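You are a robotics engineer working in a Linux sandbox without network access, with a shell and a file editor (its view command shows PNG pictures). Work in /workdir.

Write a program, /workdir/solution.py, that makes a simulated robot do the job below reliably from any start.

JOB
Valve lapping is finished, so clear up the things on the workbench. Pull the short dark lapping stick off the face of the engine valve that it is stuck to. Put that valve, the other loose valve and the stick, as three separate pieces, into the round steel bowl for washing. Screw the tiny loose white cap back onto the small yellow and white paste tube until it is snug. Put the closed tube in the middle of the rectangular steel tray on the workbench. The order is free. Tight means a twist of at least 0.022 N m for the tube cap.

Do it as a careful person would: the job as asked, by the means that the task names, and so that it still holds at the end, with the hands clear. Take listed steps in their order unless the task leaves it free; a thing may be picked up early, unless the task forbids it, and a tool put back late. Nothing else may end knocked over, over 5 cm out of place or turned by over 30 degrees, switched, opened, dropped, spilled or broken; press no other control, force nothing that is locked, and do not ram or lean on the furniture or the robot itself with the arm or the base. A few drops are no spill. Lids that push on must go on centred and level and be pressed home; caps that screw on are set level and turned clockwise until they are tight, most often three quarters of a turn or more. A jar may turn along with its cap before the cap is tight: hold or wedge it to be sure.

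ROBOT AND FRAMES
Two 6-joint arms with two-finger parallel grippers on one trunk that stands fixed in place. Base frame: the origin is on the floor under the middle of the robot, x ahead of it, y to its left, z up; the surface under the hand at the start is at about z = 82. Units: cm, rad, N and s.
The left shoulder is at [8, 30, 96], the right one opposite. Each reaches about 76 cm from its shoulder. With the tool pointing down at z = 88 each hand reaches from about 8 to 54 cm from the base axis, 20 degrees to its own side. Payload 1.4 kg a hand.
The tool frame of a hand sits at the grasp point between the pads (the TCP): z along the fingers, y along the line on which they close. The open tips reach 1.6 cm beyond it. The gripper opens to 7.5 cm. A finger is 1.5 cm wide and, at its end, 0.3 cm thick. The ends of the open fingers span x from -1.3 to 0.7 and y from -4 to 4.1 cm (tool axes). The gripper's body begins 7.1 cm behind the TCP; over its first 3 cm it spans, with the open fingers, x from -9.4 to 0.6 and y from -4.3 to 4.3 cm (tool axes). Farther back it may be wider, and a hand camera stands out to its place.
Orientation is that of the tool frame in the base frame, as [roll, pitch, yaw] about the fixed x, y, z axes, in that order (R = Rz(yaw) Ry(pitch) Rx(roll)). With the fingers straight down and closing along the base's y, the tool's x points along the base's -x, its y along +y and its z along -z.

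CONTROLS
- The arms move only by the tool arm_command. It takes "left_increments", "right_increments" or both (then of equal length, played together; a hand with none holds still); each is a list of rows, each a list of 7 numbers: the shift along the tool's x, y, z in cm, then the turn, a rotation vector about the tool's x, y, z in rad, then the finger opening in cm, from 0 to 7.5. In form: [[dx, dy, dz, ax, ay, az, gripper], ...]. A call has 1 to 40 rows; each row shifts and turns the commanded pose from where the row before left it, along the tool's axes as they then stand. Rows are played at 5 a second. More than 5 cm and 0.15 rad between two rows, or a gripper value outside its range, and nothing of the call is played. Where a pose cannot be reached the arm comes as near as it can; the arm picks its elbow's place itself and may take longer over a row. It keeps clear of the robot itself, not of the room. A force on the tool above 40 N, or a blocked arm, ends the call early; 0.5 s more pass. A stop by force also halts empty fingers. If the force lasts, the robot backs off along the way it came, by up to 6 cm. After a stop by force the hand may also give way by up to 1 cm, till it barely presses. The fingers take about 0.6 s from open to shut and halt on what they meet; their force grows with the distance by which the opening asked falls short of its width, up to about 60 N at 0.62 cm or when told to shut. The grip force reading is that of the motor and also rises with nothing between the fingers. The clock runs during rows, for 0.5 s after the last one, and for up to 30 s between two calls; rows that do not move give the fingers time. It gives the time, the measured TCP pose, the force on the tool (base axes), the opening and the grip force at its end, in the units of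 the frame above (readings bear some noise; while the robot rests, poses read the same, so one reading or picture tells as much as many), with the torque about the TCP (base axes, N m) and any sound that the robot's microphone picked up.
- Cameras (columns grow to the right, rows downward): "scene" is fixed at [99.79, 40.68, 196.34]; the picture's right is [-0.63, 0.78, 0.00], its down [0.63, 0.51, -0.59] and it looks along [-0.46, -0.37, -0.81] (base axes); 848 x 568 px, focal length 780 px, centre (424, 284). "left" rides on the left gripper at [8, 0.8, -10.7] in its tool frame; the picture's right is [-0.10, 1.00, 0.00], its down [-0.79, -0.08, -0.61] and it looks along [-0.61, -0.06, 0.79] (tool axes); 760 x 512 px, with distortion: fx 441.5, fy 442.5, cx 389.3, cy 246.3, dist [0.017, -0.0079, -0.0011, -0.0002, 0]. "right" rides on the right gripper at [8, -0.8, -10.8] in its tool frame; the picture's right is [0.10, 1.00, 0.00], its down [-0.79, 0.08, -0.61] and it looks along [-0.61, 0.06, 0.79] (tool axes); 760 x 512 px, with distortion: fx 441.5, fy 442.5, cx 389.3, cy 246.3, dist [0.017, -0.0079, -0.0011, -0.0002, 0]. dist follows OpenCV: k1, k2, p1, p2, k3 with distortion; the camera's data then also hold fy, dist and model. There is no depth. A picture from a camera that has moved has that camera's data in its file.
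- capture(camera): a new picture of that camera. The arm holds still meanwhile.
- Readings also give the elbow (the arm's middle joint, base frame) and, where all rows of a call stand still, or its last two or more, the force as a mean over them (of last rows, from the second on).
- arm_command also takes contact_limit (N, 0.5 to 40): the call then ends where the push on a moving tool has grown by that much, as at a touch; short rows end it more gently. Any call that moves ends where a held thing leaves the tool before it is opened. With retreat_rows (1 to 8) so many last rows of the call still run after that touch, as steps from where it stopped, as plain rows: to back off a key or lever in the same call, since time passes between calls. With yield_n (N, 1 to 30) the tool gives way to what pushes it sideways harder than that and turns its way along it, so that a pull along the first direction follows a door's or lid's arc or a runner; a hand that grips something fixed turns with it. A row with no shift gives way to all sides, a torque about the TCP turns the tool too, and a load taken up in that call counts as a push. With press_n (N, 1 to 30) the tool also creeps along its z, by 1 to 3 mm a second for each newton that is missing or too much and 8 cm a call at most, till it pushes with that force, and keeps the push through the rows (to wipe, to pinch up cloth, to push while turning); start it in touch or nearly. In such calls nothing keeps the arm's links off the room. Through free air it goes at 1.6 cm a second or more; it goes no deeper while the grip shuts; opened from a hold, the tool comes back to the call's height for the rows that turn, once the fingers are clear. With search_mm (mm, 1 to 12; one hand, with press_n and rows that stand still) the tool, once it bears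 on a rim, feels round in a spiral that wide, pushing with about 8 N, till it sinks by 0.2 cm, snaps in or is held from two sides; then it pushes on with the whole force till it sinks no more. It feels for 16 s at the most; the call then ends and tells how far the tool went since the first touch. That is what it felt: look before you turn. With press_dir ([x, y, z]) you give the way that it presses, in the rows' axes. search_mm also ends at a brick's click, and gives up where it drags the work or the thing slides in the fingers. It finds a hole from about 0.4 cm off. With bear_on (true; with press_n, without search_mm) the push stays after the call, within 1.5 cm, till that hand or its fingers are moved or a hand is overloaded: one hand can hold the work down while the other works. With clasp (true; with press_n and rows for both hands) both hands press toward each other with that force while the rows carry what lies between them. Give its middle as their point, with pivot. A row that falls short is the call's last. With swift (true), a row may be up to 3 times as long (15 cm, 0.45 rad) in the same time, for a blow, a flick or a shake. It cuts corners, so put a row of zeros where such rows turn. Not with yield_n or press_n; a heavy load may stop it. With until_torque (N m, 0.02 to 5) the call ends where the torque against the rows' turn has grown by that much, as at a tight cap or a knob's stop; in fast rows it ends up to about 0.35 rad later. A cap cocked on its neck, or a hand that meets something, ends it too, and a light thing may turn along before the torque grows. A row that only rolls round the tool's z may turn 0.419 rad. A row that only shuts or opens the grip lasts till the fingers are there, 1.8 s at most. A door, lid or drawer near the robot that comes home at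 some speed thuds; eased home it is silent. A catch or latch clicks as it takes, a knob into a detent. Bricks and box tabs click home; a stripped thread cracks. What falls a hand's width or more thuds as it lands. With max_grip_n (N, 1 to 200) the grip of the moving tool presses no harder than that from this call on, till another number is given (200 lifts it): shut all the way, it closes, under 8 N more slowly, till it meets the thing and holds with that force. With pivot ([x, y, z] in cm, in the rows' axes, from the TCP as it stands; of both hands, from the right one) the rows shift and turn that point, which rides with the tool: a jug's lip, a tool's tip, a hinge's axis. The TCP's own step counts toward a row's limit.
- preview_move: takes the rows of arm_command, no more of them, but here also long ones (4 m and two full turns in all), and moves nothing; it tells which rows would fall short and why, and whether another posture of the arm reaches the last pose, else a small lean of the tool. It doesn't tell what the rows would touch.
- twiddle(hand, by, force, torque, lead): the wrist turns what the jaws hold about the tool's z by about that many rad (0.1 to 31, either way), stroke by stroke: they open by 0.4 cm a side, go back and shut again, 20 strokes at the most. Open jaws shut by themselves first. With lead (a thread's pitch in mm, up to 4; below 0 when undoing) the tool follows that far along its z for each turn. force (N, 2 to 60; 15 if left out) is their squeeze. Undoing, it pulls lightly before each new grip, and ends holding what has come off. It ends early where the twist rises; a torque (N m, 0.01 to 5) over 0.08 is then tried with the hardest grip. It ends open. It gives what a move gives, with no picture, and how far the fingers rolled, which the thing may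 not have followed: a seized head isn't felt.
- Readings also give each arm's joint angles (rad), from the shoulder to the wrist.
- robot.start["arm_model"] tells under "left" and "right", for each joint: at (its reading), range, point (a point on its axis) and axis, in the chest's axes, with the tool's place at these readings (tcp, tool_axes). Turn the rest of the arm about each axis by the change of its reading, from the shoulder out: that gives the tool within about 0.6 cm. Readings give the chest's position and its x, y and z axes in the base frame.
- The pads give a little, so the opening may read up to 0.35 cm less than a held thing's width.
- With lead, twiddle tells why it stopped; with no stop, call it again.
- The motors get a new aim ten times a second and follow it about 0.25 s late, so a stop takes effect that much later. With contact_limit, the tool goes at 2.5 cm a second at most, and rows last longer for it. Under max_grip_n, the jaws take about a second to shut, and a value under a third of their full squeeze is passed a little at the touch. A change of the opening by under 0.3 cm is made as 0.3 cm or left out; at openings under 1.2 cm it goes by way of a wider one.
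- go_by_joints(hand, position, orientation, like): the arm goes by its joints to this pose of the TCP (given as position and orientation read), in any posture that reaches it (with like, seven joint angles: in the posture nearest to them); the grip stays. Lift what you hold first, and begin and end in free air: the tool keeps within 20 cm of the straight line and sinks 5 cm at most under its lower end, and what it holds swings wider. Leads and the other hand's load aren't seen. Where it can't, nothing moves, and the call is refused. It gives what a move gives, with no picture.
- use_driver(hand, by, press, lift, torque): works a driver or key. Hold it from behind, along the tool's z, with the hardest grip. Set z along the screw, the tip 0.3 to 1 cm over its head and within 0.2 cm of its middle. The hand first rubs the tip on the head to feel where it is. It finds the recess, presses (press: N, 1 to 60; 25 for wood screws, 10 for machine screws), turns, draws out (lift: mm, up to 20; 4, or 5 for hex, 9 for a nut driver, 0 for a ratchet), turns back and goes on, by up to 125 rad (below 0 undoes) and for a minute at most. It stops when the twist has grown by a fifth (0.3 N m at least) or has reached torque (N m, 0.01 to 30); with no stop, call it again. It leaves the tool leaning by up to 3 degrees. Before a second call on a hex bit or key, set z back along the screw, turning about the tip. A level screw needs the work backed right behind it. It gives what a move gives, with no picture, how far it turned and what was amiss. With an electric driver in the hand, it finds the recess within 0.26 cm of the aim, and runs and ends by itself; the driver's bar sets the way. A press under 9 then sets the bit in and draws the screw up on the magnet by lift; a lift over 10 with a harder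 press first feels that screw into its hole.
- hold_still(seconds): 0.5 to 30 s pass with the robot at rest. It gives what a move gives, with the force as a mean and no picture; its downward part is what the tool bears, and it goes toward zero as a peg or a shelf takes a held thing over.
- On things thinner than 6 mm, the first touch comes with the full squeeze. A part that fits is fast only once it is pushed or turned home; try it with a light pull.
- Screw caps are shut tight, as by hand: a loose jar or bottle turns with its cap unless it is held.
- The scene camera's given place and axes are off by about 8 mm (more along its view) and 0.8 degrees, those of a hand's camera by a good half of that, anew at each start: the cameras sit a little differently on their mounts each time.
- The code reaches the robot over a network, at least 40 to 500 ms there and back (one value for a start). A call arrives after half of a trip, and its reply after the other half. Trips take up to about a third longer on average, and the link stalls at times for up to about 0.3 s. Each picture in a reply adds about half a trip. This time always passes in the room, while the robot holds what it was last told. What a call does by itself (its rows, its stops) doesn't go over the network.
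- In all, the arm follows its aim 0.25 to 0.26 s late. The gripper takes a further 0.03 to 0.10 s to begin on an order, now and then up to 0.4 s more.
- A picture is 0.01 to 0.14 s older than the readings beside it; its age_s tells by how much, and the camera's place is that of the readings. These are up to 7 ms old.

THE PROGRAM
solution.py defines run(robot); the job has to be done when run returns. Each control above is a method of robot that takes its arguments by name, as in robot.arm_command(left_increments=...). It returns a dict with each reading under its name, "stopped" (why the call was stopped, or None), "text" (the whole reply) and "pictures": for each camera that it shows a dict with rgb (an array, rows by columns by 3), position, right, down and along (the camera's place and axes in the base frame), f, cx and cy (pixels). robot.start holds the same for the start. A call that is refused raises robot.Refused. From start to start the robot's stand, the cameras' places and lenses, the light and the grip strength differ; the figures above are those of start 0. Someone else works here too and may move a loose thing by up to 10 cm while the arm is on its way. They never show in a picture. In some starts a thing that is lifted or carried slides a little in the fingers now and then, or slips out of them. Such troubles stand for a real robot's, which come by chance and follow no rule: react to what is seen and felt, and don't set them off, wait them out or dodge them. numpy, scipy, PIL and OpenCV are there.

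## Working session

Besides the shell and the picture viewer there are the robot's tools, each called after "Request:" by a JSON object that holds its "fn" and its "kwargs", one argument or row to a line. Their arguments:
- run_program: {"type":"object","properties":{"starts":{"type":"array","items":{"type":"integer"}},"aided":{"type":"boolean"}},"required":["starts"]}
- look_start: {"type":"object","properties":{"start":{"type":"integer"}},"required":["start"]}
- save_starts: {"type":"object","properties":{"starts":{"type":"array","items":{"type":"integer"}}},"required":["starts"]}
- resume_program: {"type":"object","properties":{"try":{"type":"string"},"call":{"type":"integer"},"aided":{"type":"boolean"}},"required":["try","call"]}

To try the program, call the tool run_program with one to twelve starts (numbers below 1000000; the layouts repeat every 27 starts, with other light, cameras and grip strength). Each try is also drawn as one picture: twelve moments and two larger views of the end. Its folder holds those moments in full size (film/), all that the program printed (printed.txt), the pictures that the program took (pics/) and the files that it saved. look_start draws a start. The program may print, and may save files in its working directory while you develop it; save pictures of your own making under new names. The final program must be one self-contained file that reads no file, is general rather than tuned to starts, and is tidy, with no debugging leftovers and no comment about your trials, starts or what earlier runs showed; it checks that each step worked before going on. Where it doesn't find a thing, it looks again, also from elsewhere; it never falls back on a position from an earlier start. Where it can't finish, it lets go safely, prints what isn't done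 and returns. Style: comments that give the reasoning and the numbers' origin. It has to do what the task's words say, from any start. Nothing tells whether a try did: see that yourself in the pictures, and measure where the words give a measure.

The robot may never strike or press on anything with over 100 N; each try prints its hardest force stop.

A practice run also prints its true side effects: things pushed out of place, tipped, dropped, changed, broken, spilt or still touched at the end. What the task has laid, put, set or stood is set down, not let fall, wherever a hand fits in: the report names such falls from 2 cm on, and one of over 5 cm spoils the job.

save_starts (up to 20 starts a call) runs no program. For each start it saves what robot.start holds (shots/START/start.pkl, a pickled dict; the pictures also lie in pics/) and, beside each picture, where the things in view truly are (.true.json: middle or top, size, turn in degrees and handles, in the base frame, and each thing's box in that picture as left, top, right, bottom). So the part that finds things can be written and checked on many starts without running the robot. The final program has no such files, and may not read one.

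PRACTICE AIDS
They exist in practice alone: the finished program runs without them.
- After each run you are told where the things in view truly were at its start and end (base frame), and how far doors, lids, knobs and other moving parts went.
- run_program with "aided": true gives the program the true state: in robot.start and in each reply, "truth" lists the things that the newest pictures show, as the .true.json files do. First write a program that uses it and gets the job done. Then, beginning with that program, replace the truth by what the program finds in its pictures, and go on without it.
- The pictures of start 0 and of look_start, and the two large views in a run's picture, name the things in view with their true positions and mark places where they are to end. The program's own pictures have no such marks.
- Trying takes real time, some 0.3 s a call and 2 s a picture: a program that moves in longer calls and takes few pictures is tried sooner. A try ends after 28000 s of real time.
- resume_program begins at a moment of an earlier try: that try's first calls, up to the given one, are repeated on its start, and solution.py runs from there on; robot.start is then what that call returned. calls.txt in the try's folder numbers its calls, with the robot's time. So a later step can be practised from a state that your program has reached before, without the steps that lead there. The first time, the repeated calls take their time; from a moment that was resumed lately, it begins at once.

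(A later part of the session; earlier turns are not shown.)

Request:
{"fn": "run_program", "kwargs": {
  "starts": [700,701,702,703,704,705,706,707,708,709]
}}

```text
start 700: the program ran to its end; ended at 545 s after 212 calls; force stops 0; side effects: none; picture: runs/052_start700/film.png
truly, at the start (base frame, cm): intake valve middle [51.9, 5.4, 83.5], turned -90.0 degrees; steel wash bowl middle [63.0, 18.0, 85.0], turned -90.0 degrees; exhaust valve middle [47.9, 15.2, 82.6], turned 148.0 degrees; lapping stick middle [45.9, 8.2, 82.9], turned -90.0 degrees; valve paste tube middle [45.0, -16.1, 82.9], turned 90.0 degrees; small steel tray middle [61.0, -22.0, 84.0], turned -90.0 degrees; wire brush middle [42.4, -48.6, 82.8], turned -90.0 degrees; tube cap middle [45.0, 0.0, 82.4], turned -90.0 degrees; paint brush middle [65.0, -48.0, 82.7], turned -70.0 degrees; cotton rag middle [67.8, 57.6, 82.1], its own corners [[57.0, 68.3, 82.2], [57.1, 46.7, 82.2], [78.9, 46.8, 82.1], [78.5, 68.8, 82.2]], 98% lying open
truly, at the end (base frame, cm): intake valve middle [62.7, 16.1, 83.1], turned -103.0 degrees; steel wash bowl middle [63.0, 18.0, 85.0], turned -90.0 degrees; exhaust valve middle [64.1, 19.8, 83.1], turned -71.0 degrees; lapping stick middle [63.3, 17.8, 83.1], turned -87.0 degrees; valve paste tube middle [61.2, -21.3, 83.1], turned 100.0 degrees; small steel tray middle [61.0, -22.0, 84.0], turned -90.0 degrees; wire brush middle [42.4, -48.6, 82.8], turned -90.0 degrees; tube cap middle [61.1, -24.3, 83.2], turned 0.0 degrees; right workbench drawer middle [49.7, -31.8, 67.0], slid to 0.0 (shut 0.0, open 32.0); left workbench drawer middle [49.7, 26.7, 67.0], slid to 0.0 (shut 0.0, open 32.0); paint brush middle [65.0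, -48.0, 82.7], turned -70.0 degrees
truly, parts that move: left workbench drawer slides from 0 (shut) to 320 (open) mm: 0 at the start, 0 to 0 on the way, 0 at the end; right workbench drawer slides from 0 (shut) to 320 (open) mm: 0 at the start, 0 to 0 on the way, 0 at the end
The job is done.

start 701: the program ran to its end; ended at 599 s after 244 calls; force stops 0; side effects: none; picture: runs/052_start701/film.png
truly, at the start (base frame, cm): intake valve middle [51.9, 15.4, 83.5], turned -90.0 degrees; steel wash bowl middle [63.0, 28.0, 85.0], turned -90.0 degrees; exhaust valve middle [47.9, 25.2, 82.6], turned 148.0 degrees; lapping stick middle [45.9, 18.2, 82.9], turned -90.0 degrees; valve paste tube middle [45.0, -6.1, 82.9], turned 90.0 degrees; small steel tray middle [61.0, -12.0, 84.0], turned -90.0 degrees; wire brush middle [42.4, -38.6, 82.8], turned -90.0 degrees; tube cap middle [45.0, 10.0, 82.4], turned -90.0 degrees; left workbench drawer middle [49.7, 36.7, 67.0], slid to 0.0 (shut 0.0, open 32.0)
truly, at the end (base frame, cm): intake valve middle [63.5, 25.7, 83.1], turned -90.0 degrees; steel wash bowl middle [63.0, 28.0, 85.0], turned -90.0 degrees; exhaust valve middle [63.4, 30.3, 83.1], turned 60.0 degrees; lapping stick middle [63.3, 28.1, 83.2], turned -82.0 degrees; valve paste tube middle [61.6, -11.6, 83.1], turned 20.0 degrees; small steel tray middle [61.0, -12.0, 84.0], turned -90.0 degrees; wire brush middle [42.4, -38.6, 82.8], turned -90.0 degrees; tube cap middle [58.7, -12.1, 83.2], turned 121.0 degrees; left workbench drawer middle [49.7, 36.7, 67.0], slid to 0.0 (shut 0.0, open 32.0); right workbench drawer middle [49.7, -21.8, 67.0], slid to 0.0 (shut 0.0, open 32.0); paint brush middle [65.0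, -38.0, 82.7], turned -70.0 degrees
truly, parts that move: left workbench drawer slides from 0 (shut) to 320 (open) mm: 0 at the start, 0 to 0 on the way, 0 at the end; right workbench drawer slides from 0 (shut) to 320 (open) mm: 0 at the start, 0 to 0 on the way, 0 at the end
The job is done.

start 702: the program ran to its end; ended at 475 s after 210 calls; force stops 0; side effects: none; picture: runs/052_start702/film.png
truly, at the start (base frame, cm): intake valve middle [46.9, 5.4, 83.5], turned -90.0 degrees; steel wash bowl middle [58.0, 18.0, 85.0], turned -90.0 degrees; exhaust valve middle [42.9, 15.2, 82.6], turned 148.0 degrees; lapping stick middle [40.9, 8.2, 82.9], turned -90.0 degrees; valve paste tube middle [40.0, -16.1, 82.9], turned 90.0 degrees; small steel tray middle [56.0, -22.0, 84.0], turned -90.0 degrees; wire brush middle [37.4, -48.6, 82.8], turned -90.0 degrees; paint brush middle [60.0, -48.0, 82.7], turned -70.0 degrees; tube cap middle [40.0, 0.0, 82.4], turned -90.0 degrees; cotton rag middle [62.8, 57.6, 82.1], its own corners [[52.0, 68.3, 82.2], [52.1, 46.7, 82.2], [73.9, 46.8, 82.1], [73.5, 68.8, 82.2]], 98% lying open
truly, at the end (base frame, cm): intake valve middle [57.6, 15.9, 83.1], turned -98.0 degrees; steel wash bowl middle [58.0, 18.0, 85.0], turned -90.0 degrees; exhaust valve middle [58.3, 20.2, 83.1], turned -134.0 degrees; lapping stick middle [57.7, 18.0, 83.2], turned -94.0 degrees; valve paste tube middle [56.4, -22.3, 83.1], turned -46.0 degrees; small steel tray middle [56.0, -22.0, 84.0], turned -90.0 degrees; wire brush middle [37.4, -48.6, 82.8], turned -90.0 degrees; tube cap middle [54.8, -19.8, 83.2], turned -169.0 degrees; right workbench drawer middle [44.7, -31.8, 67.0], slid to 0.0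 (shut 0.0, open 32.0); paint brush middle [60.0, -48.0, 82.7], turned -70.0 degrees
truly, parts that move: left workbench drawer slides from 0 (shut) to 320 (open) mm: 0 at the start, 0 to 0 on the way, 0 at the end; right workbench drawer slides from 0 (shut) to 320 (open) mm: 0 at the start, 0 to 0 on the way, 0 at the end
The job is done.

start 703: the program ran to its end; ended at 483 s after 212 calls; force stops 0; side effects: none; picture: runs/052_start703/film.png
truly, at the start (base frame, cm): intake valve middle [51.9, 5.4, 83.5], turned -90.0 degrees; steel wash bowl middle [63.0, 18.0, 85.0], turned -90.0 degrees; exhaust valve middle [47.9, 15.2, 82.6], turned 148.0 degrees; lapping stick middle [45.9, 8.2, 82.9], turned -90.0 degrees; valve paste tube middle [45.0, -16.1, 82.9], turned 90.0 degrees; small steel tray middle [61.0, -22.0, 84.0], turned -90.0 degrees; wire brush middle [42.4, -48.6, 82.8], turned -90.0 degrees; tube cap middle [45.0, 0.0, 82.4], turned -90.0 degrees; paint brush middle [65.0, -48.0, 82.7], turned -70.0 degrees; cotton rag middle [67.8, 57.6, 82.1], its own corners [[57.0, 68.3, 82.2], [57.1, 46.7, 82.2], [78.9, 46.8, 82.1], [78.5, 68.8, 82.2]], 98% lying open
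truly, at the end (base frame, cm): intake valve middle [62.7, 16.1, 83.1], turned -92.0 degrees; steel wash bowl middle [63.0, 18.1, 85.0], turned -90.0 degrees; exhaust valve middle [63.2, 19.9, 83.1], turned -119.0 degrees; lapping stick middle [63.3, 17.8, 83.2], turned -2.0 degrees; valve paste tube middle [61.4, -21.7, 83.1], turned 104.0 degrees; small steel tray middle [61.0, -22.0, 84.0], turned -90.0 degrees; wire brush middle [42.4, -48.6, 82.8], turned -90.0 degrees; tube cap middle [61.6, -24.6, 83.2], turned -176.0 degrees; right workbench drawer middle [49.7, -31.8, 67.0], slid to 0.0 (shut 0.0, open 32.0); left workbench drawer middle [49.7, 26.7, 67.0], slid to 0.0 (shut 0.0, open 32.0); paint brush middle [65.0, -48.0, 82.7], turned -70.0 degrees
truly, parts that move: left workbench drawer slides from 0 (shut) to 320 (open) mm: 0 at the start, 0 to 0 on the way, 0 at the end; right workbench drawer slides from 0 (shut) to 320 (open) mm: 0 at the start, 0 to 0 on the way, 0 at the end
The job is done.

start 704: the program ran to its end; ended at 499 s after 214 calls; force stops 0; side effects: none; picture: runs/052_start704/film.png
truly, at the start (base frame, cm): intake valve middle [51.9, 15.4, 83.5], turned -90.0 degrees; steel wash bowl middle [63.0, 28.0, 85.0], turned -90.0 degrees; exhaust valve middle [47.9, 25.2, 82.6], turned 148.0 degrees; lapping stick middle [45.9, 18.2, 82.9], turned -90.0 degrees; valve paste tube middle [45.0, -6.1, 82.9], turned 90.0 degrees; small steel tray middle [61.0, -12.0, 84.0], turned -90.0 degrees; wire brush middle [42.4, -38.6, 82.8], turned -90.0 degrees; tube cap middle [45.0, 10.0, 82.4], turned -90.0 degrees; paint brush middle [65.0, -38.0, 82.7], turned -70.0 degrees
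truly, at the end (base frame, cm): intake valve middle [63.2, 26.2, 83.1], turned -77.0 degrees; steel wash bowl middle [63.0, 28.1, 85.0], turned -90.0 degrees; exhaust valve middle [63.6, 30.3, 83.1], turned 54.0 degrees; lapping stick middle [63.5, 28.0, 83.2], turned -73.0 degrees; valve paste tube middle [60.9, -11.8, 83.1], turned 130.0 degrees; small steel tray middle [60.8, -12.1, 84.0], turned -90.0 degrees; wire brush middle [42.4, -38.6, 82.8], turned -90.0 degrees; left workbench drawer middle [49.7, 36.7, 67.0], slid to 0.0 (shut 0.0, open 32.0); right workbench drawer middle [49.7, -21.8, 67.0], slid to 0.0 (shut 0.0, open 32.0); tube cap middle [62.4, -14.4, 83.2], turned -139.0 degrees; paint brush middle [65.0, -38.0, 82.7], turned -70.0 degrees
truly, parts that move: left workbench drawer slides from 0 (shut) to 320 (open) mm: 0 at the start, 0 to 0 on the way, 0 at the end; right workbench drawer slides from 0 (shut) to 320 (open) mm: 0 at the start, 0 to 0 on the way, 0 at the end
The job is done.

start 705: the program ran to its end; ended at 532 s after 216 calls; force stops 0; side effects: none; picture: runs/052_start705/film.png
truly, at the start (base frame, cm): intake valve middle [46.9, 10.4, 83.5], turned -90.0 degrees; steel wash bowl middle [58.0, 23.0, 85.0], turned -90.0 degrees; exhaust valve middle [42.9, 20.2, 82.6], turned 148.0 degrees; lapping stick middle [40.9, 13.2, 82.9], turned -90.0 degrees; valve paste tube middle [40.0, -11.1, 82.9], turned 90.0 degrees; small steel tray middle [56.0, -17.0, 84.0], turned -90.0 degrees; wire brush middle [37.4, -43.6, 82.8], turned -90.0 degrees; paint brush middle [60.0, -43.0, 82.7], turned -70.0 degrees; tube cap middle [40.0, 5.0, 82.4], turned -90.0 degrees; cotton rag middle [62.8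, 62.6, 82.1], its own corners [[52.0, 73.3, 82.2], [52.1, 51.7, 82.2], [73.9, 51.8, 82.1], [73.5, 73.8, 82.2]], 98% lying open
truly, at the end (base frame, cm): intake valve middle [58.2, 20.7, 83.1], turned -92.0 degrees; steel wash bowl middle [58.0, 23.0, 85.0], turned -90.0 degrees; exhaust valve middle [58.9, 25.0, 83.0], turned -94.0 degrees; lapping stick middle [58.5, 23.3, 83.1], turned -104.0 degrees; valve paste tube middle [56.5, -17.5, 83.1], turned -63.0 degrees; small steel tray middle [56.0, -17.0, 84.0], turned -90.0 degrees; wire brush middle [37.4, -43.6, 82.8], turned -90.0 degrees; tube cap middle [55.6, -14.7, 83.2], turned 132.0 degrees; right workbench drawer middle [44.7, -26.8, 67.0], slid to 0.0 (shut 0.0, open 32.0); paint brush middle [60.0, -43.0, 82.7], turned -70.0 degrees
truly, parts that move: left workbench drawer slides from 0 (shut) to 320 (open) mm: 0 at the start, 0 to 0 on the way, 0 at the end; right workbench drawer slides from 0 (shut) to 320 (open) mm: 0 at the start, 0 to 0 on the way, 0 at the end
The job is done.

start 706: the program ran to its end; ended at 479 s after 209 calls; force stops 0; side effects: none; picture: runs/052_start706/film.png
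truly, at the start (base frame, cm): intake valve middle [51.9, 10.4, 83.5], turned -90.0 degrees; steel wash bowl middle [63.0, 23.0, 85.0], turned -90.0 degrees; exhaust valve middle [47.9, 20.2, 82.6], turned 148.0 degrees; lapping stick middle [45.9, 13.2, 82.9], turned -90.0 degrees; valve paste tube middle [45.0, -11.1, 82.9], turned 90.0 degrees; small steel tray middle [61.0, -17.0, 84.0], turned -90.0 degrees; wire brush middle [42.4, -43.6, 82.8], turned -90.0 degrees; tube cap middle [45.0, 5.0, 82.4], turned -90.0 degrees; paint brush middle [65.0, -43.0, 82.7], turned -70.0 degrees; cotton rag middle [67.8, 62.6, 82.1], its own corners [[57.0, 73.3, 82.2], [57.1, 51.7, 82.2], [78.9, 51.8, 82.1], [78.5, 73.8, 82.2]], 98% lying open
truly, at the end (base frame, cm): intake valve middle [63.5, 21.0, 83.1], turned -92.0 degrees; steel wash bowl middle [63.0, 23.0, 85.0], turned -90.0 degrees; exhaust valve middle [63.5, 24.6, 83.1], turned -93.0 degrees; lapping stick middle [63.4, 22.6, 83.1], turned -88.0 degrees; valve paste tube middle [61.5, -17.5, 83.1], turned -83.0 degrees; small steel tray middle [61.0, -17.0, 84.0], turned -90.0 degrees; wire brush middle [42.4, -43.6, 82.8], turned -90.0 degrees; right workbench drawer middle [49.7, -26.8, 67.0], slid to 0.0 (shut 0.0, open 32.0); left workbench drawer middle [49.7, 31.7, 67.0], slid to 0.0 (shut 0.0, open 32.0); tube cap middle [61.7, -14.6, 83.2], turned 175.0 degrees; paint brush middle [65.0, -43.0, 82.7], turned -70.0 degrees
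truly, parts that move: left workbench drawer slides from 0 (shut) to 320 (open) mm: 0 at the start, 0 to 0 on the way, 0 at the end; right workbench drawer slides from 0 (shut) to 320 (open) mm: 0 at the start, 0 to 0 on the way, 0 at the end
The job is done.

start 707: the program ran to its end; ended at 476 s after 200 calls; force stops 0; side effects: none; picture: runs/052_start707/film.png
truly, at the start (base frame, cm): intake valve middle [46.9, 5.4, 83.5], turned -90.0 degrees; steel wash bowl middle [58.0, 18.0, 85.0], turned -90.0 degrees; exhaust valve middle [42.9, 15.2, 82.6], turned 148.0 degrees; lapping stick middle [40.9, 8.2, 82.9], turned -90.0 degrees; valve paste tube middle [40.0, -16.1, 82.9], turned 90.0 degrees; small steel tray middle [56.0, -22.0, 84.0], turned -90.0 degrees; wire brush middle [37.4, -48.6, 82.8], turned -90.0 degrees; paint brush middle [60.0, -48.0, 82.7], turned -70.0 degrees; tube cap middle [40.0, 0.0, 82.4], turned -90.0 degrees; cotton rag middle [62.8, 57.6, 82.1], its own corners [[52.0, 68.3, 82.2], [52.1, 46.7, 82.2], [73.9, 46.8, 82.1], [73.5, 68.8, 82.2]], 98% lying open
truly, at the end (base frame, cm): intake valve middle [58.1, 15.9, 83.1], turned -107.0 degrees; steel wash bowl middle [58.1, 18.0, 85.0], turned -91.0 degrees; exhaust valve middle [58.6, 20.3, 83.1], turned -134.0 degrees; lapping stick middle [58.4, 17.9, 83.2], turned -95.0 degrees; valve paste tube middle [56.2, -22.2, 83.1], turned -30.0 degrees; small steel tray middle [56.0, -22.0, 84.0], turned -90.0 degrees; wire brush middle [37.4, -48.6, 82.8], turned -90.0 degrees; tube cap middle [54.0, -20.3, 83.2], turned -133.0 degrees; paint brush middle [60.0, -48.0, 82.7], turned -70.0 degrees
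truly, parts that move: left workbench drawer slides from 0 (shut) to 320 (open) mm: 0 at the start, 0 to 0 on the way, 0 at the end; right workbench drawer slides from 0 (shut) to 320 (open) mm: 0 at the start, 0 to 0 on the way, 0 at the end
The job is done.

start 708: the program ran to its end; ended at 488 s after 203 calls; force stops 0; side effects: none; picture: runs/052_start708/film.png
truly, at the start (base frame, cm): intake valve middle [51.9, 5.4, 83.5], turned -90.0 degrees; steel wash bowl middle [63.0, 18.0, 85.0], turned -90.0 degrees; exhaust valve middle [47.9, 15.2, 82.6], turned 148.0 degrees; lapping stick middle [45.9, 8.2, 82.9], turned -90.0 degrees; valve paste tube middle [45.0, -16.1, 82.9], turned 90.0 degrees; small steel tray middle [61.0, -22.0, 84.0], turned -90.0 degrees; wire brush middle [42.4, -48.6, 82.8], turned -90.0 degrees; tube cap middle [45.0, 0.0, 82.4], turned -90.0 degrees; paint brush middle [65.0, -48.0, 82.7], turned -70.0 degrees; cotton rag middle [67.8, 57.6, 82.1], its own corners [[57.0, 68.3, 82.2], [57.1, 46.7, 82.2], [78.9, 46.8, 82.1], [78.5, 68.8, 82.2]], 98% lying open
truly, at the end (base frame, cm): intake valve middle [63.0, 16.1, 83.1], turned -102.0 degrees; steel wash bowl middle [63.0, 18.0, 85.0], turned -90.0 degrees; exhaust valve middle [62.6, 19.9, 83.0], turned -113.0 degrees; lapping stick middle [63.5, 18.1, 83.2], turned -95.0 degrees; valve paste tube middle [61.4, -21.5, 83.1], turned 103.0 degrees; small steel tray middle [61.0, -22.0, 84.0], turned -90.0 degrees; wire brush middle [42.4, -48.6, 82.8], turned -90.0 degrees; tube cap middle [61.6, -24.5, 83.2], turned -177.0 degrees; right workbench drawer middle [49.7, -31.8, 67.0], slid to 0.0 (shut 0.0, open 32.0); left workbench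 drawer middle [49.7, 26.7, 67.0], slid to 0.0 (shut 0.0, open 32.0); paint brush middle [65.0, -48.0, 82.7], turned -70.0 degrees
truly, parts that move: left workbench drawer slides from 0 (shut) to 320 (open) mm: 0 at the start, 0 to 0 on the way, 0 at the end; right workbench drawer slides from 0 (shut) to 320 (open) mm: 0 at the start, 0 to 0 on the way, 0 at the end
The job is done.

start 709: the program ran to its end; ended at 470 s after 208 calls; force stops 0; side effects: none; picture: runs/052_start709/film.png
truly, at the start (base frame, cm): intake valve middle [51.9, 15.4, 83.5], turned -90.0 degrees; steel wash bowl middle [63.0, 28.0, 85.0], turned -90.0 degrees; exhaust valve middle [47.9, 25.2, 82.6], turned 148.0 degrees; lapping stick middle [45.9, 18.2, 82.9], turned -90.0 degrees; valve paste tube middle [45.0, -6.1, 82.9], turned 90.0 degrees; small steel tray middle [61.0, -12.0, 84.0], turned -90.0 degrees; wire brush middle [42.4, -38.6, 82.8], turned -90.0 degrees; tube cap middle [45.0, 10.0, 82.4], turned -90.0 degrees; paint brush middle [65.0, -38.0, 82.7], turned -70.0 degrees
truly, at the end (base frame, cm): intake valve middle [63.5, 25.6, 83.2], turned -83.0 degrees; steel wash bowl middle [63.0, 28.0, 85.0], turned -90.0 degrees; exhaust valve middle [63.5, 30.3, 83.1], turned 68.0 degrees; lapping stick middle [63.4, 27.8, 83.1], turned -83.0 degrees; valve paste tube middle [61.5, -11.6, 83.1], turned 132.0 degrees; small steel tray middle [61.0, -12.0, 84.0], turned -90.0 degrees; wire brush middle [42.4, -38.6, 82.8], turned -90.0 degrees; right workbench drawer middle [49.7, -21.8, 67.0], slid to 0.0 (shut 0.0, open 32.0); paint brush middle [65.0, -38.0, 82.7], turned -70.0 degrees; tube cap middle [63.1, -14.1, 83.2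], turned -128.0 degrees
truly, parts that move: left workbench drawer slides from 0 (shut) to 320 (open) mm: 0 at the start, 0 to 0 on the way, 0 at the end; right workbench drawer slides from 0 (shut) to 320 (open) mm: 0 at the start, 0 to 0 on the way, 0 at the end
The job is done.
```

```bash
cd /workdir && cmp solution.py dev/solution_052_final.py && echo same && wc -l solution.py && python3 -m py_compile solution.py && echo compiles && grep -nE "open\(|pickle|truth|imwrite|\.save\(|np\.load" solution.py; ls runs | tail -12; ls runs/052_start709
```

```text
same
1827 solution.py
compiles
051_start650
051_start651
052_start700
052_start701
052_start702
052_start703
052_start704
052_start705
052_start706
052_start707
052_start708
052_start709
calls.txt
film
film.png
pics
printed.txt
solution.py
```

View /workdir/runs/052_start709/film.png

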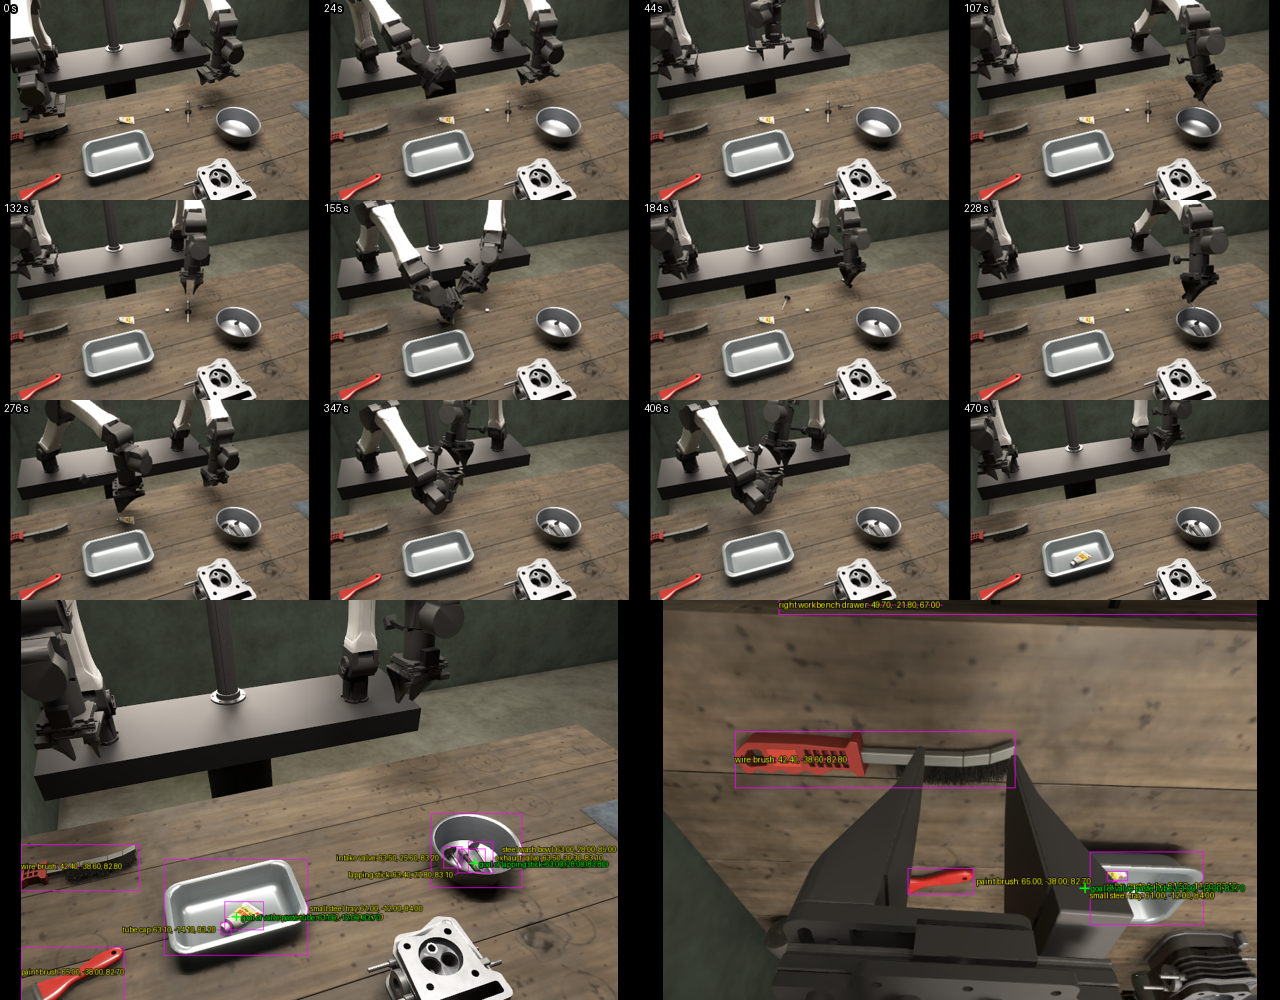

